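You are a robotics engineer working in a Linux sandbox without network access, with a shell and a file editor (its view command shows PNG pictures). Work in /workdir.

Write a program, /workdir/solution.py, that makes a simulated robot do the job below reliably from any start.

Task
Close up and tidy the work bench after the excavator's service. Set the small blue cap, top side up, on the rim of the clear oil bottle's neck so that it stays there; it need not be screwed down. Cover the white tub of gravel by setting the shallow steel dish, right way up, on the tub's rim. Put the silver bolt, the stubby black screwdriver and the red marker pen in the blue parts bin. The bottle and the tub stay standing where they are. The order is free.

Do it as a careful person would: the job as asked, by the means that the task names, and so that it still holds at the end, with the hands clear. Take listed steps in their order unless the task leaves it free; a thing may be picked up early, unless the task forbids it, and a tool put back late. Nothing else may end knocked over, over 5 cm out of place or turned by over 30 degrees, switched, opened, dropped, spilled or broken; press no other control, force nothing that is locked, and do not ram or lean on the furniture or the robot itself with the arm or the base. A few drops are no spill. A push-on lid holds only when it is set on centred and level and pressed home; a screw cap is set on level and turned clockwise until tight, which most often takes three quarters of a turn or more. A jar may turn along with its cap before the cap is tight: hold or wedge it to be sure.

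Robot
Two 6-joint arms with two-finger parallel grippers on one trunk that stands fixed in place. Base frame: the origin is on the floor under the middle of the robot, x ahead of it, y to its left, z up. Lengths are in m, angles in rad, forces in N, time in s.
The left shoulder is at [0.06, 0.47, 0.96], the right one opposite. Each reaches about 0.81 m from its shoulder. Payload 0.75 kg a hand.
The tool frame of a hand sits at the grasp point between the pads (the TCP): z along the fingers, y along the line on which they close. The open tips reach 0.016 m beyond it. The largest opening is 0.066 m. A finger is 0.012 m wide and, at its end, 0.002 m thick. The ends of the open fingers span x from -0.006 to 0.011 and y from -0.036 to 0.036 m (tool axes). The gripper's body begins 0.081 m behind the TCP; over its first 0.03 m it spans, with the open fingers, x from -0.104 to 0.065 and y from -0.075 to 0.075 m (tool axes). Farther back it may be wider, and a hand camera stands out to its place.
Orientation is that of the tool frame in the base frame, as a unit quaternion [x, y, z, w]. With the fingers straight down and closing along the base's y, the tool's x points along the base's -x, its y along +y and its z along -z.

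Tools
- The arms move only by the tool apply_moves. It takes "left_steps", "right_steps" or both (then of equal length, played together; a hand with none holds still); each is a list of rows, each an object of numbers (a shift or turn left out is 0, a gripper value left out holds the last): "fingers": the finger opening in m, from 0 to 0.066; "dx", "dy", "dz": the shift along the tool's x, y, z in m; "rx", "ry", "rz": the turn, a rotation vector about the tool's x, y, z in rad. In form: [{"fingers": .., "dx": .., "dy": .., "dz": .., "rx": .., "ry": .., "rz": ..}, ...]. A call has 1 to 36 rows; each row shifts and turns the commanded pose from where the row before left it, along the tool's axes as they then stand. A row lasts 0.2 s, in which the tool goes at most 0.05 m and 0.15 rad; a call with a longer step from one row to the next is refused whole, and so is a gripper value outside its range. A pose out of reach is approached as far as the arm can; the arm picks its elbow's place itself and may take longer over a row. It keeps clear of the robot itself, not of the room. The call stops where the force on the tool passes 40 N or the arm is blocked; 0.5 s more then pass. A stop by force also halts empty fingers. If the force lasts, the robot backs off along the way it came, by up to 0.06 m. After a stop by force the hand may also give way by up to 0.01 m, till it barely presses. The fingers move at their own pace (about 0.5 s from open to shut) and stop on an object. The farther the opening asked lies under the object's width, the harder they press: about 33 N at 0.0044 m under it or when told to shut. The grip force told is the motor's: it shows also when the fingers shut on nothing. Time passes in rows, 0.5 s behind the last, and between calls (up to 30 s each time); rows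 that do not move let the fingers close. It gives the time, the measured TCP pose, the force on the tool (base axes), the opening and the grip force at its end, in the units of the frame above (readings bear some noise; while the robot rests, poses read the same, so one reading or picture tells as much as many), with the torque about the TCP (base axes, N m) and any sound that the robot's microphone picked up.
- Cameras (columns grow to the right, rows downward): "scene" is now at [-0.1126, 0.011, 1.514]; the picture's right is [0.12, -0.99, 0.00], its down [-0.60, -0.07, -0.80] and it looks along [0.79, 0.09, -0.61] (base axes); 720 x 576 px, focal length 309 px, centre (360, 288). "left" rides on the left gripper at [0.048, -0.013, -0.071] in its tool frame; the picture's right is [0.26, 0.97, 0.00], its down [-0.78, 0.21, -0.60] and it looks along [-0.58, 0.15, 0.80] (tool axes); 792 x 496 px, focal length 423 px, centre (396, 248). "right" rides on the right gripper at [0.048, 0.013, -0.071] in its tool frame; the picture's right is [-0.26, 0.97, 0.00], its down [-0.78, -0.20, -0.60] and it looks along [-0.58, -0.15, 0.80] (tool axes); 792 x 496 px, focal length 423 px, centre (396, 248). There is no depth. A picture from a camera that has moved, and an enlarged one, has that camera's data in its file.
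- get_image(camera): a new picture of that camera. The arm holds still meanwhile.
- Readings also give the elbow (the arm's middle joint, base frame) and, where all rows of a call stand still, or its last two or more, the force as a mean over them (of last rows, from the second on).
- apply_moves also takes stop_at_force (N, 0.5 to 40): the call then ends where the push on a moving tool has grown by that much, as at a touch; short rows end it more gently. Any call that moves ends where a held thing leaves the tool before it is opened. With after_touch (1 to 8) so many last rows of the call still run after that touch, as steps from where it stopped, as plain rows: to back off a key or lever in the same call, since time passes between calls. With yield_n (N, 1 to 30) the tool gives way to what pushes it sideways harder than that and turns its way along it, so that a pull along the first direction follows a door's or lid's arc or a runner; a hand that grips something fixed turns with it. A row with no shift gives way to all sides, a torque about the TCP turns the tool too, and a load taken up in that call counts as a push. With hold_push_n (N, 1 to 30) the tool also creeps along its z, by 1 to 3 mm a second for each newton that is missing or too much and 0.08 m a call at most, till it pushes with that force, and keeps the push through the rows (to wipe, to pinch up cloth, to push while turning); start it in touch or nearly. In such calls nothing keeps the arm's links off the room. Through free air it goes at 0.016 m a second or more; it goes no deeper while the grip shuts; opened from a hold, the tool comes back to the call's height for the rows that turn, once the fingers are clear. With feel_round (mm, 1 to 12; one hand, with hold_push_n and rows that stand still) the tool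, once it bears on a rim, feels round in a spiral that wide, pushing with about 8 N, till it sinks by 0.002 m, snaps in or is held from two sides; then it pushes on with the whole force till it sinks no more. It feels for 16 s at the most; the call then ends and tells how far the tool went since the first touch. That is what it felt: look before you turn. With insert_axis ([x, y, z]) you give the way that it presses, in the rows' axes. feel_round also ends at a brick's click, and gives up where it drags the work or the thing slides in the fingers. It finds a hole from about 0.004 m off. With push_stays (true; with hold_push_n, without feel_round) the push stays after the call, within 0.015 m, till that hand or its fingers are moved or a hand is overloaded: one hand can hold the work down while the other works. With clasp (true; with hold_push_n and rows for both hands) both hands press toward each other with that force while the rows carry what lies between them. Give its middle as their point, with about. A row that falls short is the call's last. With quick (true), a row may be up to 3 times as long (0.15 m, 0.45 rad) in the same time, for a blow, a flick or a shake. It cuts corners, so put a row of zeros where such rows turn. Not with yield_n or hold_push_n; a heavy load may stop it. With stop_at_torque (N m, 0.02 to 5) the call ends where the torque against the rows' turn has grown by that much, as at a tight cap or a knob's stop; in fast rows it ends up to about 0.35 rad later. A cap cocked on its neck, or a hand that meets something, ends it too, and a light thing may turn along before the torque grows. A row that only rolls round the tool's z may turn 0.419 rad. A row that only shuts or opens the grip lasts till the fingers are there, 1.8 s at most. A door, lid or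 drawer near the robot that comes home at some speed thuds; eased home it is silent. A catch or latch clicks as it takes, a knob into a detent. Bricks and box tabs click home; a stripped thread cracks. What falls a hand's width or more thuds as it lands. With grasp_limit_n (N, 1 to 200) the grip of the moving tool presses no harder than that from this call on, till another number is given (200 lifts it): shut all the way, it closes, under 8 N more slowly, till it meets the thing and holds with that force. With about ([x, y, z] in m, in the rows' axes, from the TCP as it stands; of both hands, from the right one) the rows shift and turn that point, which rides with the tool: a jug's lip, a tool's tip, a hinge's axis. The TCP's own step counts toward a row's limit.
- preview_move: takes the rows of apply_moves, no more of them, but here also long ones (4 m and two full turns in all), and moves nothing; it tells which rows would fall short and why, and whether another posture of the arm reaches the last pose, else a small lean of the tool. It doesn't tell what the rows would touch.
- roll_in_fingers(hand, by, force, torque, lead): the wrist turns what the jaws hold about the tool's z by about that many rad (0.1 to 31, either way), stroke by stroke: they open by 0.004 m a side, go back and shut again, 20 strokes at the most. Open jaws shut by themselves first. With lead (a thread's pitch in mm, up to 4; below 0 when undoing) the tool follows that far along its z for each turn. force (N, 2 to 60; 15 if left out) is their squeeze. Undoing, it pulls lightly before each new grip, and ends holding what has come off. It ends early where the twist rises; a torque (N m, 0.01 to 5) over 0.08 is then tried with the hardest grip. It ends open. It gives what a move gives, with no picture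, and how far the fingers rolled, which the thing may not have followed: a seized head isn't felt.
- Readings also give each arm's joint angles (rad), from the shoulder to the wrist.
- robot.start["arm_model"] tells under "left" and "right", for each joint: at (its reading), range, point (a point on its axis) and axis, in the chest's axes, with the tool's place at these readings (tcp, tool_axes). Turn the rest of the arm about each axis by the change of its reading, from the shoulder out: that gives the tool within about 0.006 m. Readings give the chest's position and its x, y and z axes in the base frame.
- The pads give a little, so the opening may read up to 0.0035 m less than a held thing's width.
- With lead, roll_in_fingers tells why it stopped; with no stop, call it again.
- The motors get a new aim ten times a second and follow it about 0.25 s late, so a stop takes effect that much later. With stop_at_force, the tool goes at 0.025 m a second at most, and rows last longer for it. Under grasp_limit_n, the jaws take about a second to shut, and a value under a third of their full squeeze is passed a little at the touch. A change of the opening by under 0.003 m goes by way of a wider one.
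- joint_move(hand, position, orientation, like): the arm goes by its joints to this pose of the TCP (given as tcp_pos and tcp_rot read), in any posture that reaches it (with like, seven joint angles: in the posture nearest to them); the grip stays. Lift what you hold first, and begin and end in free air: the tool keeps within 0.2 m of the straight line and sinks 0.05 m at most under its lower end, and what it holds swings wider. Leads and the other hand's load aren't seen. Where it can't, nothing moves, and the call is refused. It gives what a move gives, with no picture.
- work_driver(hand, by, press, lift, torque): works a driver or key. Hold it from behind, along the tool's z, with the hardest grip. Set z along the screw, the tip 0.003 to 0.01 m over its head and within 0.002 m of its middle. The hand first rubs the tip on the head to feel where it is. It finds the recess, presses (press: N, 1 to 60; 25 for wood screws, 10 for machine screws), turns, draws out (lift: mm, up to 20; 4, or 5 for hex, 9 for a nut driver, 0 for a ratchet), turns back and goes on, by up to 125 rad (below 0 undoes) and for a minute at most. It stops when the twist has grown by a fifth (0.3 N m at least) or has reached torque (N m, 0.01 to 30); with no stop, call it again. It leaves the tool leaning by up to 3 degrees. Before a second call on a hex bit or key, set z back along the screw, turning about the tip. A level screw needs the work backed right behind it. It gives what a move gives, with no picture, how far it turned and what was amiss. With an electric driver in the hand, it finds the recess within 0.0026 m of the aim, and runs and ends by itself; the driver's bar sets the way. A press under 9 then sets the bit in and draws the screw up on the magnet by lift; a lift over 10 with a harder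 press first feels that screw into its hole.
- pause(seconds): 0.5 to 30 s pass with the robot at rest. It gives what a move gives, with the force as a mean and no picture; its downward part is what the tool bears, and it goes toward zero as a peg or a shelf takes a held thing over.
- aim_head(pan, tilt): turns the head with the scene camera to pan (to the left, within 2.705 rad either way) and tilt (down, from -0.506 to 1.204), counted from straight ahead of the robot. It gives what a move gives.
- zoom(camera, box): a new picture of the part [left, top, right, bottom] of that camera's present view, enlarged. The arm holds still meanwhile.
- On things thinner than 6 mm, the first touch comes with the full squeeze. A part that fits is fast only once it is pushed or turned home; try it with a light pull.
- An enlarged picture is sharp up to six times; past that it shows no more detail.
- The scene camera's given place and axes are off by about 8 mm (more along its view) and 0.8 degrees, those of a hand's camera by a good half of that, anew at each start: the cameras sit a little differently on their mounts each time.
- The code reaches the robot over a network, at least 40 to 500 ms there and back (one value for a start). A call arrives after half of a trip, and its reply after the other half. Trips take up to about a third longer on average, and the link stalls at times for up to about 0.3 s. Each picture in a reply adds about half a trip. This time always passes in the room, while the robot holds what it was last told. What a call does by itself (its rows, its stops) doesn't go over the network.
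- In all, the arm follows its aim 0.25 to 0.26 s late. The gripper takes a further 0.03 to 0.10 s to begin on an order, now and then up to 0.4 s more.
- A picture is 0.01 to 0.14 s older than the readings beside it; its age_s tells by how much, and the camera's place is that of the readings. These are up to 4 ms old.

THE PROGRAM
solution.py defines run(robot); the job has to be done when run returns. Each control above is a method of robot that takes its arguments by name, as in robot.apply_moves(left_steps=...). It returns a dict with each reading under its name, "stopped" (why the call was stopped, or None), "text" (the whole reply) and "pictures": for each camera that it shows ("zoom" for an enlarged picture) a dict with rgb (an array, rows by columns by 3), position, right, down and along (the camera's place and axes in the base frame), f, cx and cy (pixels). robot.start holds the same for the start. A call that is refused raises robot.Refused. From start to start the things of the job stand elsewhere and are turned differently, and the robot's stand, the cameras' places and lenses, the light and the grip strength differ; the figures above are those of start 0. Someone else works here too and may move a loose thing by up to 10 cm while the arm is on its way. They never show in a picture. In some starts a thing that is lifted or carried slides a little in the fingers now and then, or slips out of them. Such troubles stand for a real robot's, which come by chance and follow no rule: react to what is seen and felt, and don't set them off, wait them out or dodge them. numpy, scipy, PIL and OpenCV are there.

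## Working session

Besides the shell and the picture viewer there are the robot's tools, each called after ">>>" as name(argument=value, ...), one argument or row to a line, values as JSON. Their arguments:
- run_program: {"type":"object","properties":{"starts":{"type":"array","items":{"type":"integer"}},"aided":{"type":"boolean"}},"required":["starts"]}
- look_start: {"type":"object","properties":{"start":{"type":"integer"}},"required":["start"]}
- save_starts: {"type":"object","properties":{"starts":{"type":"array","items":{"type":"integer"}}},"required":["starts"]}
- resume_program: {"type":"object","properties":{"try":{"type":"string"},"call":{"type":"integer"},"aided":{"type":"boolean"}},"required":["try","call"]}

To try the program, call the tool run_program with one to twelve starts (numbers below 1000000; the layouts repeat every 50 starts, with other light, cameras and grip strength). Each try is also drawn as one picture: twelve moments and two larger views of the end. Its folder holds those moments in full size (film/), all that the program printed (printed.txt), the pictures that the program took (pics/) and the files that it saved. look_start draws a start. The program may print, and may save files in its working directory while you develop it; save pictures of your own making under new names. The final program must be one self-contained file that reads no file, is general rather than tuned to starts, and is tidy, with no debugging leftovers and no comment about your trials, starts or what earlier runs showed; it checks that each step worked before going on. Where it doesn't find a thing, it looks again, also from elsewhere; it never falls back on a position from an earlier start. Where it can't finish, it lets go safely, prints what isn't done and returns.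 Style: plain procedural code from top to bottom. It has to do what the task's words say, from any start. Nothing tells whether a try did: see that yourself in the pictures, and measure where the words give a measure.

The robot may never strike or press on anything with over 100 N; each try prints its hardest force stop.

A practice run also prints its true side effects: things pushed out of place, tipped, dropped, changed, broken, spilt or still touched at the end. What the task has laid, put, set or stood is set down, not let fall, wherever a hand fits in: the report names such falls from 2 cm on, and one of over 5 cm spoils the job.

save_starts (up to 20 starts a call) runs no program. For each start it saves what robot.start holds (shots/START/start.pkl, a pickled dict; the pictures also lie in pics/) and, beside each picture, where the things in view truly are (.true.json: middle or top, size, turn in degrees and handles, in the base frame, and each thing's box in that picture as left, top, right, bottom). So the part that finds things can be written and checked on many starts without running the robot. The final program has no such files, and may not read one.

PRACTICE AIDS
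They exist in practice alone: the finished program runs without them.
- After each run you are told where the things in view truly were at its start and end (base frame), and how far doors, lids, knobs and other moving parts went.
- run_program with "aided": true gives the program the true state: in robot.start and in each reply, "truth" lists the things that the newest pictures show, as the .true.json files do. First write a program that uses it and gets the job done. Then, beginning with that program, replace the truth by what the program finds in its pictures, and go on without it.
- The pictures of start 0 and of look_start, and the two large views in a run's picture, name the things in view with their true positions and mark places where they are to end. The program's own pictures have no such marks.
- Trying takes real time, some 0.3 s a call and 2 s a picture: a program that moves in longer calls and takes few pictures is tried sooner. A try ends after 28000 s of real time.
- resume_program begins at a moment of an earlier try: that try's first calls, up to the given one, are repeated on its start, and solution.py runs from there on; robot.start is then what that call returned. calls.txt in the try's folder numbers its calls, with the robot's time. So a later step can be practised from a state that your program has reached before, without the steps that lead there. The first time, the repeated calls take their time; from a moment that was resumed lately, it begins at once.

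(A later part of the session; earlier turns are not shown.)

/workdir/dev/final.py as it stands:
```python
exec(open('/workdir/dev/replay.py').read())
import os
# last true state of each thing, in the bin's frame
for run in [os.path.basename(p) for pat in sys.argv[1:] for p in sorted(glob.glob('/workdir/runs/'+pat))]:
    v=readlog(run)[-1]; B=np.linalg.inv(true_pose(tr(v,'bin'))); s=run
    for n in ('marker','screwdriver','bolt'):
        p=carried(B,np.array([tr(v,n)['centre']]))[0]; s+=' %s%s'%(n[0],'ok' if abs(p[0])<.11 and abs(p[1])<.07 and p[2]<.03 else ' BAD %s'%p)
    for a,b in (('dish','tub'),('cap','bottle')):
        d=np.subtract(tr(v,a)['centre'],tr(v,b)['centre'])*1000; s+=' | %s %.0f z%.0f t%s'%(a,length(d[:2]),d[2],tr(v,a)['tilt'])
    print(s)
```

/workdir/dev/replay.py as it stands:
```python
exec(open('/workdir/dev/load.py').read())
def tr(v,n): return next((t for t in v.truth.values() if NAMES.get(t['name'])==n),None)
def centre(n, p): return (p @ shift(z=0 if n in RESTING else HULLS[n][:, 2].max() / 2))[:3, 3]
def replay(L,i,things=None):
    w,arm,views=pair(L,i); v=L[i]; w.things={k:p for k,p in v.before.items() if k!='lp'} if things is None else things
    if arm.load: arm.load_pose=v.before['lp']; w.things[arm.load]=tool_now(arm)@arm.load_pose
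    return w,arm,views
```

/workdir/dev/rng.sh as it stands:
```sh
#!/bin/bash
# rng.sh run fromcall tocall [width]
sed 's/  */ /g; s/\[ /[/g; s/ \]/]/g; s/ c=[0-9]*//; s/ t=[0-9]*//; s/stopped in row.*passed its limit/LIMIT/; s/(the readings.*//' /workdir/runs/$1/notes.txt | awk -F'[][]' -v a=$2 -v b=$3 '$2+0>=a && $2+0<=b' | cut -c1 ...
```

>>> run_program(
  starts=[52,102,69,119,88,138,133,89],
  aided=true,
)

```text
start 52: the program ran to its end; ended at 506 s after 241 calls; force stops 0; side effects: none; picture: runs/028_start52/film.png
truly, at the start (base frame, m): lid middle [0.54, -0.5, 0.908], turned -90.0 degrees; bottle of hydraulic oil middle [0.405, -0.352, 0.994], turned -82.0 degrees; steel parts dish middle [0.62, -0.04, 0.921], turned -90.0 degrees; tub of model gravel middle [0.515, -0.214, 0.943], turned 100.0 degrees; marker pen middle [0.381, 0.328, 0.909], turned -110.0 degrees; parts bin middle [0.67, 0.18, 0.962], turned -5.0 degrees; stubby screwdriver middle [0.423, 0.043, 0.916], turned 178.0 degrees; bolt middle [0.401, -0.139, 0.909], turned 128.0 degrees; kitchen scale tare button middle [0.634, 0.355, 0.919], slid to -0.0 (shut 0.0, open 0.002)
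truly, at the end (base frame, m): lid middle [0.405, -0.352, 1.086], turned -16.0 degrees; bottle of hydraulic oil middle [0.405, -0.352, 0.994], turned -82.0 degrees; steel parts dish middle [0.519, -0.216, 0.996], turned -119.0 degrees; tub of model gravel middle [0.515, -0.214, 0.943], turned 100.0 degrees; parts bin middle [0.641, 0.196, 0.962], turned -4.0 degrees; bolt middle [0.679, 0.223, 0.913], turned 177.0 degrees; right bench drawer middle [0.518, -0.37, 0.789], slid to 0.0 (shut 0.0, open 0.34)
truly, parts that move: kitchen scale tare button slides from 0 (shut) to 2 (open) mm: -0 at the start, -0 to -0 on the way, -0 at the end; right bench drawer slides from 0 (shut) to 340 (open) mm: 0 at the start, 0 to 0 on the way, 0 at the end; left bench drawer slides from 0 (shut) to 340 (open) mm: 0 at the start, 0 to 0 on the way, 0 at the end; charger start key slides from 0 (shut) to 2 (open) mm: -0 at the start, -0 to -0 on the way, -0 at the end; transmitter power switch slides from -12 (shut) to 0 (open) mm: -0 at the start, -0 to -0 on the way, -0 at the end
[241 t=504 c=188] end: real 1187 views 106

start 102: the program ran to its end; ended at 528 s after 240 calls; force stops 0; side effects: none; picture: runs/028_start102/film.png
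truly, at the start (base frame, m): lid middle [0.54, -0.5, 0.908], turned -90.0 degrees; bottle of hydraulic oil middle [0.405, -0.352, 0.994], turned -82.0 degrees; steel parts dish middle [0.62, -0.04, 0.921], turned -90.0 degrees; tub of model gravel middle [0.515, -0.214, 0.943], turned 100.0 degrees; marker pen middle [0.381, 0.328, 0.909], turned -110.0 degrees; parts bin middle [0.67, 0.18, 0.962], turned -5.0 degrees; stubby screwdriver middle [0.423, 0.043, 0.916], turned 178.0 degrees; bolt middle [0.401, -0.139, 0.909], turned 128.0 degrees; kitchen scale tare button middle [0.634, 0.355, 0.919], slid to -0.0 (shut 0.0, open 0.002)
truly, at the end (base frame, m): lid middle [0.405, -0.352, 1.086], turned -70.0 degrees; bottle of hydraulic oil middle [0.405, -0.352, 0.994], turned -81.0 degrees; steel parts dish middle [0.516, -0.214, 0.996], turned -126.0 degrees; tub of model gravel middle [0.515, -0.214, 0.943], turned 100.0 degrees; parts bin middle [0.642, 0.194, 0.962], turned -4.0 degrees; right bench drawer middle [0.518, -0.37, 0.789], slid to 0.0 (shut 0.0, open 0.34)
truly, parts that move: kitchen scale tare button slides from 0 (shut) to 2 (open) mm: -0 at the start, -0 to -0 on the way, -0 at the end; right bench drawer slides from 0 (shut) to 340 (open) mm: 0 at the start, 0 to 0 on the way, 0 at the end; left bench drawer slides from 0 (shut) to 340 (open) mm: 0 at the start, 0 to 0 on the way, 0 at the end; charger start key slides from 0 (shut) to 2 (open) mm: -0 at the start, -0 to -0 on the way, -0 at the end; oil flow dial turns from -120 (shut) to 120 (open) degrees: 0 at the start, 0 to 0 on the way, 0 at the end; right stick sideways turns from 0 (shut) to 25 (open) degrees: -0 at the start, -0 to -0 on the way, -0 at the end
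[240 t=526 c=174] end: real 1179 views 108

start 69: the program ran to its end; ended at 461 s after 224 calls; force stops 0; side effects: none; picture: runs/028_start69/film.png
truly, at the start (base frame, m): lid middle [0.54, -0.4, 0.908], turned -90.0 degrees; bottle of hydraulic oil middle [0.576, -0.252, 0.994], turned -12.0 degrees; steel parts dish middle [0.646, 0.05, 0.921], turned -92.0 degrees; tub of model gravel middle [0.45, 0.0, 0.943], turned 95.0 degrees; marker pen middle [0.526, 0.554, 0.909], turned 150.0 degrees; parts bin middle [0.534, 0.281, 0.962], turned -78.0 degrees; stubby screwdriver middle [0.394, 0.12, 0.916], turned 165.0 degrees; bolt middle [0.507, 0.15, 0.909], turned 163.0 degrees; kitchen scale tare button middle [0.634, 0.455, 0.919], slid to -0.0 (shut 0.0, open 0.002)
truly, at the end (base frame, m): lid middle [0.576, -0.252, 1.086], turned -113.0 degrees; bottle of hydraulic oil middle [0.576, -0.252, 0.994], turned -12.0 degrees; steel parts dish middle [0.454, -0.001, 0.996], turned -107.0 degrees; tub of model gravel middle [0.45, 0.0, 0.943], turned 95.0 degrees; marker pen middle [0.48, 0.289, 0.913], turned -92.0 degrees; parts bin middle [0.502, 0.293, 0.962], turned -77.0 degrees; stubby screwdriver middle [0.545, 0.296, 0.92], turned 106.0 degrees; bolt middle [0.443, 0.306, 0.913], turned -77.0 degrees
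truly, parts that move: kitchen scale tare button slides from 0 (shut) to 2 (open) mm: -0 at the start, -0 to -0 on the way, -0 at the end; left bench drawer slides from 0 (shut) to 340 (open) mm: 0 at the start, 0 to 0 on the way, 0 at the end; charger start key slides from 0 (shut) to 2 (open) mm: -0 at the start, -0 to -0 on the way, -0 at the end; right bench drawer slides from 0 (shut) to 340 (open) mm: 0 at the start, 0 to 0 on the way, 0 at the end; oil flow dial turns from -120 (shut) to 120 (open) degrees: 0 at the start, 0 to 0 on the way, 0 at the end; right stick sideways turns from 0 (shut) to 25 (open) degrees: -0 at the start, -0 to -0 on the way, -0 at the end; left stick sideways turns from 0 (shut) to 25 (open) degrees: -0 at the start, -0 to -0 on the way, -0 at the end; transmitter power switch slides from -12 (shut) to 0 (open) mm: -0 at the start, -0 to -0 on the way, -0 at the end
[224 t=459 c=120] end: real 971 views 94

start 119: the program ran to its end; ended at 555 s after 228 calls; force stops 0; side effects: none; picture: runs/028_start119/film.png
truly, at the start (base frame, m): lid middle [0.54, -0.4, 0.908], turned -90.0 degrees; bottle of hydraulic oil middle [0.576, -0.252, 0.994], turned -12.0 degrees; steel parts dish middle [0.646, 0.05, 0.921], turned -92.0 degrees; tub of model gravel middle [0.45, 0.0, 0.943], turned 95.0 degrees; marker pen middle [0.526, 0.554, 0.909], turned 150.0 degrees; parts bin middle [0.534, 0.281, 0.962], turned -78.0 degrees; stubby screwdriver middle [0.394, 0.12, 0.916], turned 165.0 degrees; bolt middle [0.507, 0.15, 0.909], turned 163.0 degrees; kitchen scale tare button middle [0.634, 0.455, 0.919], slid to -0.0 (shut 0.0, open 0.002)
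truly, at the end (base frame, m): lid middle [0.576, -0.252, 1.086], turned -104.0 degrees; bottle of hydraulic oil middle [0.576, -0.252, 0.994], turned -12.0 degrees; steel parts dish middle [0.451, -0.001, 0.996], turned -81.0 degrees; tub of model gravel middle [0.45, 0.0, 0.943], turned 95.0 degrees; marker pen middle [0.489, 0.289, 0.913], turned -51.0 degrees; parts bin middle [0.501, 0.293, 0.962], turned -78.0 degrees; stubby screwdriver middle [0.538, 0.311, 0.92], turned -83.0 degrees; bolt middle [0.452, 0.259, 0.913], turned 100.0 degrees
truly, parts that move: kitchen scale tare button slides from 0 (shut) to 2 (open) mm: -0 at the start, -0 to -0 on the way, -0 at the end; left bench drawer slides from 0 (shut) to 340 (open) mm: 0 at the start, 0 to 0 on the way, 0 at the end; charger start key slides from 0 (shut) to 2 (open) mm: -0 at the start, -0 to -0 on the way, -0 at the end; right bench drawer slides from 0 (shut) to 340 (open) mm: 0 at the start, 0 to 0 on the way, 0 at the end; oil flow dial turns from -120 (shut) to 120 (open) degrees: 0 at the start, 0 to 0 on the way, 0 at the end; right stick turns from 0 (shut) to 25 (open) degrees: 0 at the start, 0 to 0 on the way, 0 at the end; right stick sideways turns from 0 (shut) to 25 (open) degrees: -0 at the start, -0 to -0 on the way, -0 at the end; left stick sideways turns from 0 (shut) to 25 (open) degrees: -0 at the start, -0 to -0 on the way, -0 at the end
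[228 t=551 c=108] end: real 1065 views 94

start 88: the program ran to its end; ended at 793 s after 420 calls; force stops 1, the hardest at 40 N; side effects: none; picture: runs/028_start88/film.png
truly, at the start (base frame, m): lid middle [0.59, -0.35, 0.908], turned -90.0 degrees; bottle of hydraulic oil middle [0.676, -0.28, 0.994], turned -9.0 degrees; steel parts dish middle [0.67, 0.11, 0.921], turned -90.0 degrees; tub of model gravel middle [0.497, -0.117, 0.943], turned -102.0 degrees; marker pen middle [0.539, 0.505, 0.909], turned -5.0 degrees; parts bin middle [0.674, 0.333, 0.962], turned 112.0 degrees; stubby screwdriver middle [0.45, 0.284, 0.916], turned -64.0 degrees; bolt middle [0.52, 0.082, 0.909], turned 21.0 degrees
truly, at the end (base frame, m): lid middle [0.676, -0.28, 1.086], turned -151.0 degrees; bottle of hydraulic oil middle [0.676, -0.28, 0.994], turned -9.0 degrees; steel parts dish middle [0.501, -0.118, 0.996], turned -150.0 degrees; tub of model gravel middle [0.497, -0.117, 0.943], turned -102.0 degrees; parts bin middle [0.672, 0.333, 0.962], turned 111.0 degrees; stubby screwdriver middle [0.731, 0.356, 0.92], turned 106.0 degrees
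truly, parts that move: kitchen scale tare button slides from 0 (shut) to 2 (open) mm: -0 at the start, -0 to -0 on the way, -0 at the end; left bench drawer slides from 0 (shut) to 340 (open) mm: 0 at the start, 0 to 0 on the way, 0 at the end; right bench drawer slides from 0 (shut) to 340 (open) mm: 0 at the start, 0 to 0 on the way, 0 at the end; charger start key slides from 0 (shut) to 2 (open) mm: -0 at the start, -0 to -0 on the way, -0 at the end; right stick sideways turns from 0 (shut) to 25 (open) degrees: -0 at the start, -0 to -0 on the way, -0 at the end; left stick sideways turns from 0 (shut) to 25 (open) degrees: -0 at the start, -0 to -0 on the way, -0 at the end; oil flow dial turns from -120 (shut) to 120 (open) degrees: 0 at the start, 0 to 0 on the way, 0 at the end; transmitter power switch slides from -12 (shut) to 0 (open) mm: -0 at the start, -0 to -0 on the way, -0 at the end
[166 t=382 c=130] Setback: the dish cannot be set down there with this grip.
[169 t=386 c=131] Setback: the dish cannot be set down there with this grip.
[204 t=440 c=143] Setback: the dish cannot be set down there with this grip.
[207 t=443 c=144] Setback: the dish cannot be set down there with this grip.
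[233 t=485 c=153] Setback: the dish cannot be set down there with this grip.
[236 t=489 c=154] Setback: the dish cannot be set down there with this grip.
[263 t=528 c=163] Setback: the dish cannot be set down there with this grip.
[266 t=532 c=164] Setback: the dish cannot be set down there with this grip.
[300 t=583 c=176] Setback: the dish cannot be set down there with this grip.
[303 t=586 c=178] Setback: the dish cannot be set down there with this grip.
[336 t=652 c=190] Setback: the right arm was stopped: stopped in row 4 (right hand): the force on the tool passed its limit at 40 N (the readings are from after the stop); the commanded pose is now the measured one.
[420 t=790 c=216] end: real 1697 views 189

start 138: the program ran to its end; ended at 985 s after 431 calls; force stops 7, the hardest at 40 N; side effects: none; picture: runs/028_start138/film.png
truly, at the start (base frame, m): lid middle [0.59, -0.35, 0.908], turned -90.0 degrees; bottle of hydraulic oil middle [0.676, -0.28, 0.994], turned -9.0 degrees; steel parts dish middle [0.67, 0.11, 0.921], turned -90.0 degrees; tub of model gravel middle [0.497, -0.117, 0.943], turned -102.0 degrees; marker pen middle [0.539, 0.505, 0.909], turned -5.0 degrees; parts bin middle [0.674, 0.333, 0.962], turned 112.0 degrees; stubby screwdriver middle [0.45, 0.284, 0.916], turned -64.0 degrees; bolt middle [0.52, 0.082, 0.909], turned 21.0 degrees
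truly, at the end (base frame, m): lid middle [0.676, -0.28, 1.086], turned -169.0 degrees; bottle of hydraulic oil middle [0.676, -0.28, 0.994], turned -9.0 degrees; steel parts dish middle [0.499, -0.118, 0.996], turned -92.0 degrees; tub of model gravel middle [0.497, -0.117, 0.943], turned -102.0 degrees; parts bin middle [0.674, 0.333, 0.962], turned 112.0 degrees
truly, parts that move: kitchen scale tare button slides from 0 (shut) to 2 (open) mm: -0 at the start, -0 to -0 on the way, -0 at the end; left bench drawer slides from 0 (shut) to 340 (open) mm: 0 at the start, 0 to 0 on the way, 0 at the end; right bench drawer slides from 0 (shut) to 340 (open) mm: 0 at the start, 0 to 0 on the way, 0 at the end; charger start key slides from 0 (shut) to 2 (open) mm: -0 at the start, -0 to -0 on the way, -0 at the end; oil flow dial turns from -120 (shut) to 120 (open) degrees: 0 at the start, 0 to 0 on the way, 0 at the end; right stick turns from 0 (shut) to 25 (open) degrees: 0 at the start, 0 to 0 on the way, 0 at the end; right stick sideways turns from 0 (shut) to 25 (open) degrees: -0 at the start, -0 to -0 on the way, -0 at the end; right track lever turns from 0 (shut) to 25 (open) degrees: 0 at the start, 0 to 0 on the way, 0 at the end
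[99 t=247 c=54] Setback: the left arm was stopped: stopped in row 5 (left hand): the force on the tool passed its limit at 40 N (the readings are from after the stop); the commanded pose is now the measured one.
[103 t=257 c=58] Setback: the left arm was stopped: stopped in row 4 (left hand): the force on the tool passed its limit at 40 N (the readings are from after the stop); the commanded pose is now the measured one.
[107 t=282 c=75] Setback: the left arm was stopped: stopped in row 5 (left hand): the force on the tool passed its limit at 40 N (the readings are from after the stop); the commanded pose is now the measured one.
[111 t=319 c=128] Setback: the left arm was stopped: stopped in row 4 (left hand): the force on the tool passed its limit at 40 N (the readings are from after the stop); the commanded pose is now the measured one.
[115 t=344 c=146] Setback: the left arm was stopped: stopped in row 3 (left hand): the force on the tool passed its limit at 40 N (the readings are from after the stop); the commanded pose is now the measured one.
[119 t=381 c=185] Setback: the left arm was stopped: stopped in row 5 (left hand): the force on the tool passed its limit at 40 N (the readings are from after the stop); the commanded pose is now the measured one.
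[163 t=490 c=221] Setback: the dish cannot be set down there with this grip.
[169 t=500 c=224] Setback: the dish cannot be set down there with this grip.
[197 t=549 c=234] Setback: the dish cannot be set down there with this grip.
[200 t=554 c=235] Setback: the dish cannot be set down there with this grip.
[232 t=606 c=245] Setback: the dish cannot be set down there with this grip.
[235 t=611 c=247] Setback: the dish cannot be set down there with this grip.
[266 t=670 c=257] Setback: the dish cannot be set down there with this grip.
[269 t=674 c=258] Setback: the dish cannot be set down there with this grip.
[304 t=751 c=269] Setback: the dish cannot be set down there with this grip.
[307 t=756 c=271] Setback: the dish cannot be set down there with this grip.
[343 t=831 c=282] Setback: the right arm was stopped: stopped in row 4 (right hand): the force on the tool passed its limit at 40 N (the readings are from after the stop); the commanded pose is now the measured one.
[376 t=886 c=292] Setback: the cap cannot be set down there with this grip.
[379 t=890 c=293] Setback: the cap cannot be set down there with this grip.
[431 t=981 c=306] end: real 2053 views 190

start 133: the program ran to its end; ended at 463 s after 225 calls; force stops 0; side effects: none; picture: runs/028_start133/film.png
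truly, at the start (base frame, m): lid middle [0.54, -0.4, 0.908], turned -90.0 degrees; bottle of hydraulic oil middle [0.495, -0.218, 0.994], turned 172.0 degrees; steel parts dish middle [0.62, 0.06, 0.921], turned -90.0 degrees; tub of model gravel middle [0.54, -0.1, 0.943], turned -90.0 degrees; marker pen middle [0.489, 0.442, 0.909], turned -124.0 degrees; parts bin middle [0.624, 0.252, 0.962], turned 91.0 degrees; stubby screwdriver middle [0.482, 0.1, 0.916], turned -112.0 degrees; bolt middle [0.438, -0.067, 0.909], turned -136.0 degrees; kitchen scale tare button middle [0.634, 0.455, 0.919], slid to -0.0 (shut 0.0, open 0.002)
truly, at the end (base frame, m): lid middle [0.495, -0.218, 1.086], turned -46.0 degrees; bottle of hydraulic oil middle [0.495, -0.218, 0.994], turned 172.0 degrees; steel parts dish middle [0.541, -0.099, 0.996], turned -110.0 degrees; tub of model gravel middle [0.54, -0.1, 0.943], turned -90.0 degrees; parts bin middle [0.624, 0.252, 0.962], turned 91.0 degrees; stubby screwdriver middle [0.651, 0.248, 0.921], turned 113.0 degrees
truly, parts that move: kitchen scale tare button slides from 0 (shut) to 2 (open) mm: -0 at the start, -0 to -0 on the way, -0 at the end; left bench drawer slides from 0 (shut) to 340 (open) mm: 0 at the start, 0 to 0 on the way, 0 at the end; charger start key slides from 0 (shut) to 2 (open) mm: -0 at the start, -0 to -0 on the way, -0 at the end; right bench drawer slides from 0 (shut) to 340 (open) mm: 0 at the start, 0 to 0 on the way, 0 at the end; oil flow dial turns from -120 (shut) to 120 (open) degrees: 0 at the start, 0 to 0 on the way, 0 at the end; right stick turns from 0 (shut) to 25 (open) degrees: 0 at the start, 0 to 0 on the way, 0 at the end; right stick sideways turns from 0 (shut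) to 25 (open) degrees: -0 at the start, -0 to -0 on the way, -0 at the end; left stick turns from 0 (shut) to 25 (open) degrees: 0 at the start, 0 to 0 on the way, 0 at the end
[225 t=462 c=244] end: real 1146 views 100

start 89: the program ran to its end; ended at 464 s after 200 calls; force stops 0; side effects: none; picture: runs/028_start89/film.png
truly, at the start (base frame, m): lid middle [0.54, -0.4, 0.908], turned -90.0 degrees; bottle of hydraulic oil middle [0.441, -0.349, 0.994], turned -110.0 degrees; steel parts dish middle [0.62, 0.06, 0.921], turned -90.0 degrees; tub of model gravel middle [0.444, -0.093, 0.943], turned -161.0 degrees; marker pen middle [0.503, 0.444, 0.909], turned -47.0 degrees; parts bin middle [0.467, 0.277, 0.962], turned 81.0 degrees; stubby screwdriver middle [0.404, 0.104, 0.916], turned -172.0 degrees; bolt middle [0.505, 0.034, 0.909], turned 117.0 degrees; kitchen scale tare button middle [0.634, 0.455, 0.919], slid to -0.0 (shut 0.0, open 0.002)
truly, at the end (base frame, m): lid middle [0.441, -0.349, 1.086], turned -125.0 degrees; bottle of hydraulic oil middle [0.441, -0.349, 0.994], turned -110.0 degrees; steel parts dish middle [0.448, -0.093, 0.996], turned -132.0 degrees; tub of model gravel middle [0.444, -0.093, 0.943], turned -160.0 degrees; marker pen middle [0.461, 0.277, 0.913], turned -97.0 degrees; parts bin middle [0.467, 0.277, 0.962], turned 81.0 degrees; stubby screwdriver middle [0.517, 0.267, 0.92], turned -102.0 degrees
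truly, parts that move: kitchen scale tare button slides from 0 (shut) to 2 (open) mm: -0 at the start, -0 to -0 on the way, -0 at the end; left bench drawer slides from 0 (shut) to 340 (open) mm: 0 at the start, 0 to 0 on the way, 0 at the end; charger start key slides from 0 (shut) to 2 (open) mm: -0 at the start, -0 to -0 on the way, -0 at the end; right bench drawer slides from 0 (shut) to 340 (open) mm: 0 at the start, 0 to 0 on the way, 0 at the end; oil flow dial turns from -120 (shut) to 120 (open) degrees: 0 at the start, 0 to 0 on the way, 0 at the end; right stick turns from 0 (shut) to 25 (open) degrees: 0 at the start, 0 to 0 on the way, 0 at the end; right stick sideways turns from 0 (shut) to 25 (open) degrees: -0 at the start, -0 to -0 on the way, -0 at the end; right track lever turns from 0 (shut) to 25 (open) degrees: 0 at the start, 0 to 0 on the way, 0 at the end
[200 t=459 c=114] end: real 991 views 90
```

```bash
cd /workdir/dev; python final.py '028_*'; ./rng.sh 028_start138 92 130 200; grep -E 'PLAN|DRAW' ../runs/028_start138/notes.txt | cut -c1-150; ./rng.sh 028_start138 150 175 250;  ./rng.sh 028_start138 335 390 230
```

```text
028_start102 mok sok bok | dish 1 z53 t0 | cap 0 z92 t0
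028_start119 mok sok bok | dish 1 z53 t0 | cap 0 z92 t0
028_start133 mok sok bok | dish 1 z53 t0 | cap 0 z92 t0
028_start138 mok sok bok | dish 2 z53 t0 | cap 0 z92 t0
028_start52 mok sok bok | dish 4 z53 t0 | cap 0 z92 t0
028_start69 mok sok bok | dish 4 z53 t0 | cap 0 z92 t0
028_start88 mok sok bok | dish 4 z53 t0 | cap 0 z92 t0
028_start89 mok sok bok | dish 4 z53 t0 | cap 0 z92 t0
[93] look 37 tcp [675. 292. 1072.] gap 34.0 | bin 0.03/0.0 0.32/0.8 moved 1.1mm 0d err [-3. -9.3 0.5] z 962 tilt 0 | screwdriver -0.15/0.4 -0.00/0.1 moved 0.0mm 0d err [0.9 -9.2 -3.3] z 1056 tilt 34 
[94] settle [1.6 -0. 3.2]
[96] look 39 tcp [661. 277. 941.] gap 34.0 | bin 0.02/0.0 0.17/0.7 moved 0.0mm 0d err [-3. -9.3 0.5] z 962 tilt 0 | screwdriver -0.17/0.4 0.00/0.0 moved 0.0mm 0d err [-1.4 -8.5 -3.3] z 929 tilt 12 
[96] settle [-1.5 0.2 -0.6]
[97] fingers 45.0 -> 45.0
[99] TEXT LIMIT at 40 N 
[99] Setback: the left arm was stopped: LIMIT at 40 N 
[100] fingers 45.0 -> 45.0
[101] PLAN bolt left bin g0 cost 3.93 worst 1.00 lean 25.00
[102] fingers 19.5 -> 19.2
[103] TEXT LIMIT at 40 N 
[103] Setback: the left arm was stopped: LIMIT at 40 N 
[104] fingers 19.5 -> 19.2
[105] PLAN bolt left bin g1 cost 4.33 worst 0.75 lean 13.00
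[106] fingers 26.0 -> 26.0
[107] TEXT LIMIT at 40 N 
[107] Setback: the left arm was stopped: LIMIT at 40 N 
[108] fingers 26.0 -> 26.0
[109] PLAN bolt left bin g4 cost 5.70 worst 0.98 lean 23.00
[110] fingers 31.5 -> 31.1
[111] TEXT LIMIT at 40 N 
[111] Setback: the left arm was stopped: LIMIT at 40 N 
[112] fingers 31.5 -> 31.1
[113] PLAN bolt left bin g1 cost 4.17 worst 0.80 lean 16.00
[114] fingers 26.0 -> 26.1
[115] TEXT LIMIT at 40 N 
[115] Setback: the left arm was stopped: LIMIT at 40 N 
[116] fingers 26.0 -> 26.1
[117] PLAN bolt left bin g0 cost 6.32 worst 1.03 lean 27.00
[118] fingers 19.5 -> 19.1
[119] TEXT LIMIT at 40 N 
[119] Setback: the left arm was stopped: LIMIT at 40 N 
[120] fingers 19.5 -> 19.1
[121] PLAN bolt left bin g1 cost 4.71 worst 0.97 lean 31.00
[122] fingers 26.0 -> 26.3
[125] look 41 tcp [486. 72. 1038.] gap 26.3 | bolt 0.03/0.0 0.15/0.8 moved 0.0mm 0d err [-2.2 -8.5 -1.7] z 909 tilt 0 
[126] settle [0.2 -0.1 0.2]
[128] look 43 tcp [487. 71. 948.] gap 26.3 | bolt 0.19/1.0 0.00/0.1 moved 0.4mm 0d err [-1.9 -8.8 -1.7] z 909 tilt 0 
[128] settle [1. 0.5 1.2]
[41 t=80 c=33] PLAN marker left bin g0 cost 3.69 worst 0.94 lean 29.00
[71 t=171 c=44] PLAN screwdriver left bin g0 cost 3.98 worst 0.96 lean 17.00
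[101 t=250 c=58] PLAN bolt left bin g0 cost 3.93 worst 1.00 lean 25.00
[105 t=261 c=75] PLAN bolt left bin g1 cost 4.33 worst 0.75 lean 13.00
[109 t=286 c=127] PLAN bolt left bin g4 cost 5.70 worst 0.98 lean 23.00
[113 t=323 c=146] PLAN bolt left bin g1 cost 4.17 worst 0.80 lean 16.00
[117 t=348 c=185] PLAN bolt left bin g0 cost 6.32 worst 1.03 lean 27.00
[121 t=385 c=203] PLAN bolt left bin g1 cost 4.71 worst 0.97 lean 31.00
[148 t=461 c=217] PLAN dish left tub g0 cost 2.96 worst 1.02 lean 47.00
[184 t=526 c=230] PLAN dish left tub g0 cost 3.12 worst 1.02 lean 47.00
[216 t=579 c=241] PLAN dish left tub g0 cost 3.03 worst 1.02 lean 47.00
[251 t=642 c=253] PLAN dish left tub g0 cost 3.03 worst 1.02 lean 47.00
[292 t=730 c=266] PLAN dish left tub g0 cost 3.04 worst 1.02 lean 47.00
[324 t=785 c=278] PLAN dish right tub g0 cost 1.87 worst 0.94 lean 41.00
[359 t=860 c=288] PLAN cap right bottle g0 cost 2.55 worst 0.94 lean 42.00
[393 t=917 c=299] PLAN cap right bottle g0 cost 2.55 worst 0.94 lean 42.00
[152] look 55 tcp [594. 66. 1046.] gap 25.9 | dish 0.15/0.4 0.14/0.7 moved 0.0mm 0d err [-1.1 -9.5 0.] z 921 tilt 0 
[153] settle [1.6 -1.4 -0.8]
[155] look 57 tcp [598. 67. 962.] gap 25.9 | dish 0.08/0.4 0.01/0.3 moved 0.0mm 0d err [-1.1 -9.5 0.] z 921 tilt 0 
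[155] settle [1.7 -1.5 -0.7]
[158] look 59 tcp [605. 70. 937.] gap 25.9 | dish 0.06/0.3 0.02/0.3 moved 0.0mm 0d err [-1.1 -9.5 0.] z 921 tilt 0 
[159] settle [0.3 0.7 0.2]
[160] fingers 0.0 -> 3.3
[163] look 61 tcp [604. 74. 940.] gap 3.3 | tub 0.00/0.0 0.46/1.0 moved 0.0mm 0d err [-3.7 -8.5 -0.5] z 943 tilt 0 | dish 0.03/0.1 -0.02/0.3 moved 2.5mm 2d err [-1. -10.6 0.1] z 928 tilt 1 
[163] Setback: the dish cannot be set down there with this grip.
[166] look 63 tcp [597. 76. 966.] gap 3.3 | tub 0.00/0.0 0.45/1.0 moved 0.0mm 0d err [-3.7 -8.5 -0.5] z 943 tilt 0 | dish 0.03/0.2 0.02/0.3 moved 6.8mm 4d err [-0.3 -11. -5.] z 956 tilt 4 
[169] look 65 tcp [488. -42. 1053.] gap 3.3 | tub 0.03/0.2 0.47/1.0 moved 0.8mm 0d err [-2.9 -8.4 -0.5] z 943 tilt 0 | dish 0.02/0.2 0.04/0.3 moved 0.8mm 2d err [-2.5 -9.6 -5.2] z 1049 tilt 10 
[169] Setback: the dish cannot be set down there with this grip.
[172] look 67 tcp [488. -36. 1080.] gap 3.3 | dish 0.02/0.1 0.10/0.5 moved 3.8mm 3d err [-3.4 -8.9 -1.4] z 1080 tilt 16 
[175] look 69 tcp [591. 96. 1035.] gap 3.3 | dish 0.02/0.1 -0.00/0.3 moved 0.7mm 0d err [-1.4 -9.8 -1.5] z 1028 tilt 8 
[337] look 147 tcp [506. 60. 941.] gap 26.0 | dish 0.07/0.3 0.02/0.2 moved 0.0mm 0d err [-2.2 -8.2 0.] z 921 tilt 0 
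[338] settle [-1.3 0.6 -0.5]
[339] fingers 0.0 -> 2.6
[342] look 149 tcp [508. 58. 964.] gap 2.6 | tub 0.00/0.0 0.16/0.6 moved 1.0mm 0d err [-2. -8.8 -0.5] z 943 tilt 0 | dish 0.11/0.1 -0.01/0.2 moved 1.0mm 1d err [-2.1 -8.8 0.5] z 948 tilt 1 
[343] TEXT LIMIT at 40 N 
[343] Setback: the right arm was stopped: LIMIT at 40 N 
[346] look 151 tcp [491. 54. 966.] gap 2.6 | tub 0.00/0.0 0.03/0.2 moved 0.0mm 0d err [-2. -8.8 -0.5] z 943 tilt 0 | dish 0.00/0.1 -0.01/0.2 moved 1.6mm 1d err [-2.2 -8.2 -0.4] z 956 tilt 10 
[349] look 153 tcp [474. -59. 1043.] gap 2.6 | tub 0.00/0.0 0.23/0.5 moved 0.0mm 0d err [-2. -8.8 -0.5] z 943 tilt 0 | dish 0.01/0.1 0.01/0.3 moved 0.5mm 1d err [-3.4 -7.8 -0.5] z 1039 tilt 9 
[350] settle [2.1 0.4 -2.4]
[352] look 155 tcp [423. -126. 1030.] gap 2.6 | tub 0.00/0.1 0.24/0.5 moved 0.0mm 0d err [-2. -8.8 -0.5] z 943 tilt 0 | dish -0.10/0.1 0.16/0.5 moved 0.7mm 1d err [-4. -8.3 -0.6] z 1016 tilt 2 
[354] settle [0.4 -0.7 -0.6]
[355] fingers 26.0 -> 26.5
[359] look 157 tcp [414. -122. 1069.] gap 26.5 | dish 0.09/0.4 0.24/0.6 moved 0.0mm 0d err [-4. -7.8 0.] z 996 tilt 0 
[359] PLAN cap right bottle g0 cost 2.55 worst 0.94 lean 42.00
[360] fingers 50.0 -> 50.6
[363] look 159 tcp [584. -365. 1031.] gap 50.6 | cap 0.00/0.0 0.38/1.0 moved 0.0mm 0d err [-5.9 -8.6 0.] z 908 tilt 0 
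[364] settle [-1.7 1.3 1.1]
[366] look 161 tcp [581. -362. 949.] gap 50.6 | cap 0.23/0.7 0.24/0.7 moved 0.2mm 0d err [-6. -8.9 0.] z 908 tilt 0 
[366] settle [-1.8 1.3 1.3]
[369] look 163 tcp [582. -365. 925.] gap 50.6 | cap 0.14/1.0 0.18/0.5 moved 0.0mm 0d err [-6. -8.9 0.] z 908 tilt 0 
[372] settle [0.4 -0.9 0.7]
[373] fingers 0.0 -> 32.4
[376] look 165 tcp [582. -364. 944.] gap 32.4 | bottle -0.11/0.1 0.41/1.0 moved 0.6mm 0d err [-5.5 -9.7 0.] z 994 tilt 0 | cap 0.22/0.7 0.15/0.5 moved 2.7mm 2d err [-6.2 -8.3 -0.1] z 932 tilt 0 
[376] Setback: the cap cannot be set down there with this grip.
[379] look 167 tcp [581. -365. 974.] gap 32.4 | bottle -0.09/0.2 0.35/1.0 moved 0.0mm 0d err [-5.5 -9.7 0.] z 994 tilt 0 | cap 0.19/0.7 0.12/0.5 moved 0.0mm 0d err [-5.8 -8.5 -0.4] z 962 tilt 1 
[379] Setback: the cap cannot be set down there with this grip.
[382] look 169 tcp [583. -365. 1002.] gap 32.4 | cap 0.14/0.7 0.10/0.5 moved 0.0mm 0d err [-6.5 -8.6 -0.7] z 990 tilt 1 
[384] settle [-0.4 1.5 -1.4]
[386] look 171 tcp [559. -310. 934.] gap 32.4 | cap 0.19/0.7 0.03/0.1 moved 0.0mm 0d err [-5.9 -8.2 -0.9] z 922 tilt 1 
[388] settle [0.1 -0.3 0.]
[389] fingers 50.0 -> 50.4
```

```bash
cd /workdir/dev; wc -l parts/*.py; cat build.sh; cat parts/00_head.py parts/10_geometry.py parts/20_arm.py
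```

```text
   24 parts/00_head.py
   79 parts/10_geometry.py
  146 parts/20_arm.py
  188 parts/30_calib.py
  129 parts/40_shapes.py
  289 parts/50_see.py
  127 parts/55_track.py
  225 parts/60_plan.py
  109 parts/70_move.py
  219 parts/80_job.py
 1535 total
#!/bin/bash
# usage: build.sh [tail]
cd /workdir/dev
if [ -n "$1" ]; then cat parts/*.py truthworld.py tail_$1.py > ../solution.py; else cat parts/*.py > ../solution.py; fi
python -m py_compile ../solution.py && wc -l ../solution.py; rm -rf ../__pycache__
"""Close up and tidy the work bench: cap on the bottle, dish on the tub, small things in the bin.

Poses are 4 x 4 matrices in the base frame; most helpers also take whole arrays of them.
"""
from itertools import product
from types import SimpleNamespace

import cv2
import numpy as np
from scipy import ndimage
from scipy.optimize import least_squares
from scipy.spatial import ConvexHull
from scipy.spatial.transform import Rotation

X, Y, Z = 0, 1, 2
HANDS = ("left", "right")
BENCH = 0.9
BENCH_SPAN = ((0.15, 0.85), (-0.75, 0.75))


class Setback(Exception):
    """A step did not go as planned; the text says how."""


# ---------------------------------------------------------------- geometry

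def shift(x=0.0, y=0.0, z=0.0):
    offset = np.stack(np.broadcast_arrays(x, y, z), -1)
    pose = np.tile(np.eye(4), offset.shape[:-1] + (1, 1))
    pose[..., :3, 3] = offset
    return pose


def spin(axis, angle):
    i, j = (axis + 1) % 3, (axis + 2) % 3
    pose = np.tile(np.eye(4), np.shape(angle) + (1, 1))
    pose[..., i, i] = pose[..., j, j] = np.cos(angle)
    pose[..., j, i] = np.sin(angle)
    pose[..., i, j] = -np.sin(angle)
    return pose


def make_pose(position, rotation):
    pose = shift(*np.moveaxis(np.asarray(position, float), -1, 0))
    pose[..., :3, :3] = rotation.as_matrix()
    return pose


def nudge(step):
    """The pose that shifts by step[:3] and turns by the rotation vector step[3:]."""
    step = np.asarray(step, float)
    return make_pose(step[..., :3], Rotation.from_rotvec(step[..., 3:]))


def step_between(start, end):
    """The inverse of nudge: what leads from one pose to the other, in the first one's axes."""
    change = np.linalg.inv(start) @ end
    return np.concatenate([change[..., :3, 3], Rotation.from_matrix(change[..., :3, :3]).as_rotvec()], -1)


def carried(pose, points):
    return points @ np.swapaxes(pose[..., :3, :3], -1, -2) + pose[..., None, :3, 3]


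def length(vectors):
    return np.sqrt(np.sum(np.square(vectors), -1))


def lattice(*axes):
    return np.stack(np.meshgrid(*axes, indexing="ij"), -1)


def project(view, points):
    local = (points - view.pose[:3, 3]) @ view.pose[:3, :3]
    return view.centre + view.f * local[..., :2] / np.maximum(local[..., 2:], 1e-4)


def sight(view, pixels):
    """The directions of pixels in the camera's own axes."""
    slope = (pixels - view.centre) / view.f
    return np.concatenate([slope, np.ones_like(slope[..., :1])], -1)


def meet_level(camera, directions, height):
    """Where lines of sight from a camera pose meet the level plane at this height."""
    origin = camera[..., None, :3, 3]
    along = carried(camera, directions) - origin
    return origin + along * (height - origin[..., 2:]) / np.minimum(along[..., 2:], -1e-3)


def sample(image, pixels):
    """An image's values at a list or a table of pixels; zero outside it."""
    pixels = np.clip(pixels, -9, 9999).astype(np.float32)
    if pixels.ndim == 2:
        return ndimage.map_coordinates(image, pixels.T[::-1], order=1)
    return cv2.remap(image, pixels[..., 0], pixels[..., 1], cv2.INTER_LINEAR)


def in_frame(view, pixels, margin=2):
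    size = np.array(view.rgb.shape[1::-1])
    return np.all((pixels > margin) & (pixels < size - 1 - margin), -1)


# ---------------------------------------------------------------- the arms

SHOULDER = {"left": (0.06, 0.47, 0.96), "right": (0.06, -0.47, 0.96)}
UPPER_ARM, FOREARM, WRIST_TO_TCP = 0.30585, 0.300, 0.1997
JOINT_LOW = np.array([-1.6, -1.2, 0.0, -2.0, 0.3, -2.92])
JOINT_HIGH = np.array([1.6, 1.36, 2.6, 2.0, 2.1, 2.92])
LEAST_BEND = 0.32
DOWN = spin(Y, np.pi)
FULL_GAP = 0.066
JOINT_SAG = np.array([0, 0.01, 0.005, 0, 0, 0])


def arm_frames(hand, joints):
    """The poses of the elbow, the wrist and the tool."""
    waist, shoulder, elbow, twist, bend, roll = np.moveaxis(joints, -1, 0)
    upper = shift(*SHOULDER[hand]) @ spin(Z, waist) @ spin(Y, shoulder) @ shift(z=UPPER_ARM)
    fore = upper @ spin(Y, elbow) @ shift(z=FOREARM)
    return upper, fore, fore @ spin(Z, twist) @ spin(Y, bend) @ spin(Z, roll) @ shift(z=WRIST_TO_TCP)


def wrist_offset(hand, tool):
    return tool[..., :3, 3] - WRIST_TO_TCP * tool[..., :3, Z] - SHOULDER[hand]


def arm_joints(hand, tool, least_bend=0.0):
    """The joint angles, elbow up, that bring the tool to this pose or as near as they can."""
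    wrist = wrist_offset(hand, tool)
    cosine = (length(wrist) ** 2 - UPPER_ARM ** 2 - FOREARM ** 2) / (2 * UPPER_ARM * FOREARM)
    elbow = np.arccos(np.clip(cosine, -1, np.cos(least_bend)))
    shoulder = (np.arctan2(length(wrist[..., :2]), wrist[..., Z])
                - np.arctan2(FOREARM * np.sin(elbow), UPPER_ARM + FOREARM * np.cos(elbow)))
    waist = np.arctan2(wrist[..., Y], wrist[..., X])
    rest = spin(Y, -shoulder - elbow) @ spin(Z, -waist) @ tool
    return np.stack([waist, shoulder, elbow, np.arctan2(rest[..., 1, 2], rest[..., 0, 2]),
                     np.arccos(np.clip(rest[..., 2, 2], -1, 1)),
                     np.arctan2(rest[..., 2, 1], -rest[..., 2, 0])], -1)


def true_tool(arm, joints):
    """Where the tool really is at these joint readings, by the arm's calibrated errors."""
    return shift(*arm.error[6:9]) @ arm_frames(arm.hand, joints + arm.error[:6])[2]


def joints_for(arm, tool):
    """The joint readings at which the tool really is at this pose. The elbow is never stretched out."""
    return arm_joints(arm.hand, shift(*-arm.error[6:9]) @ tool, LEAST_BEND) - arm.error[:6]


def tool_now(arm):
    return true_tool(arm, arm.joints)


def read_tool(reply, hand):
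    return make_pose(reply[hand + "_tcp_pos"], Rotation.from_quat(reply[hand + "_tcp_rot"]))


def new_arm(hand, start):
    tool = read_tool(start, hand)
    joints = arm_joints(hand, tool)
    return SimpleNamespace(hand=hand, joints=joints, command=joints, reading=tool,
                           reading_error=np.zeros(6), reading_checks=0.3 * np.eye(6, 7),
                           gap=start[hand + "_finger_gap"], error=np.zeros(15), sightings=[],
                           mount=np.linalg.inv(tool) @ new_view(start["pictures"][hand]).pose,
                           bench=None, load=None, load_pose=None)


def play(world, arm, rows):
    """Send rows to one arm and take in the readings."""
    try:
        reply = world.robot.apply_moves(**{arm.hand + "_steps": rows})
    except world.robot.Refused as refusal:
        raise Setback(f"a move of the {arm.hand} arm was refused: {refusal}") from refusal
    arm.reading = read_tool(reply, arm.hand)
    arm.joints = arm_joints(arm.hand, shift(*arm.reading_error[:3]) @ arm.reading @ shift(*arm.reading_error[3:]))
    arm.gap = reply[arm.hand + "_finger_gap"]
    if reply["stopped"]:
        arm.command = arm.joints
        raise Setback(f"the {arm.hand} arm was stopped: {reply['stopped']}")


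def slack(joints):
    """How far friction lets each joint trail its command; at the shoulder this grows with the reach."""
    reach = UPPER_ARM * np.sin(joints[1]) + FOREARM * np.sin(joints[1] + joints[2])
    return np.array([2, 2 + 34 * reach, 6, 2, 2, 2]) / 1000


def rows_along(hand, commands, speed):
    """Evenly paced rows for apply_moves that lead through these joint commands."""
    tools = arm_frames(hand, commands)[2]
    steps = step_between(tools[:-1], tools[1:])
    sizes = [length(steps[:, :3]), 0.35 * length(steps[:, 3:]), 0.3 * length(np.diff(commands, axis=0))]
    travel = np.r_[0, np.cumsum(np.max(sizes, 0) + 1e-9)]
    count = int(travel[-1] / (0.2 * speed)) + 1
    shares = np.ones(count) if count < 4 else np.r_[0.3, 0.7, np.ones(count - 2), 0.7, 0.3]
    marks = np.r_[0, np.cumsum(shares)] * travel[-1] / count
    tools = arm_frames(hand, np.stack([np.interp(marks, travel, column) for column in commands.T], -1))[2]
    return [dict(zip(("dx", "dy", "dz", "rx", "ry", "rz"), step))
            for step in step_between(tools[:-1], tools[1:]).tolist()]


def follow(world, arm, path, speed):
    """Move through these joint readings, leading each joint by its slack in its way of turning."""
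    commands, heading = [arm.command], np.zeros(6)
    turned_at = farthest = arm.joints
    for joints in path:
        turning = (np.abs(joints - farthest) > 0.001) & (np.sign(joints - farthest) != heading)
        heading = np.where(turning, np.sign(joints - farthest), heading)
        turned_at = np.where(turning, farthest, turned_at)
        farthest = np.where((joints - farthest) * heading > 0, joints, farthest)
        commands.append(np.where(heading == 0, arm.command, joints - JOINT_SAG + heading * slack(joints)))
    rows = rows_along(arm.hand, np.array(commands), speed)
    for first in range(0, len(rows), 36):
        play(world, arm, rows[first:first + 36])
    # Moves are relative, so the command that the robot really holds is inferred from the readings.
    lead, limit = commands[-1] + JOINT_SAG - arm.joints, slack(arm.joints)
    sliding = (arm.joints - turned_at) * heading > 0.003
    lead = np.where(sliding, 0.25 * lead + 0.75 * heading * limit, np.clip(lead, -limit, limit))
    arm.command = arm.joints - JOINT_SAG + lead


def straight(arm, start, end):
    """The joint readings along a straight line between two tool poses."""
    step = step_between(start, end)
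    count = int(max(length(step[:3]) / 0.006, length(step[3:]) / 0.04)) + 1
    return joints_for(arm, start @ nudge(np.linspace(0, 1, count + 1)[1:, None] * step))


def move_straight(world, arm, tool, speed=0.05):
    follow(world, arm, straight(arm, tool_now(arm), tool), speed)


def settle(world, arm, tool, within):
    """Bring the tool to a pose close by and correct it until the readings agree, but never force it."""
    corrected = 0.0
    for attempt in range(6):
        miss = step_between(tool_now(arm), tool)
        if corrected > 0.008 or (length(miss[:3]) < within * (1 + attempt / 8) and length(miss[3:]) < 0.03):
            return
        corrected += length(miss[:3]) * (attempt > 0)
        move_straight(world, arm, tool)


def set_fingers(world, arm, gap):
    play(world, arm, [{"fingers": float(gap)}])
```

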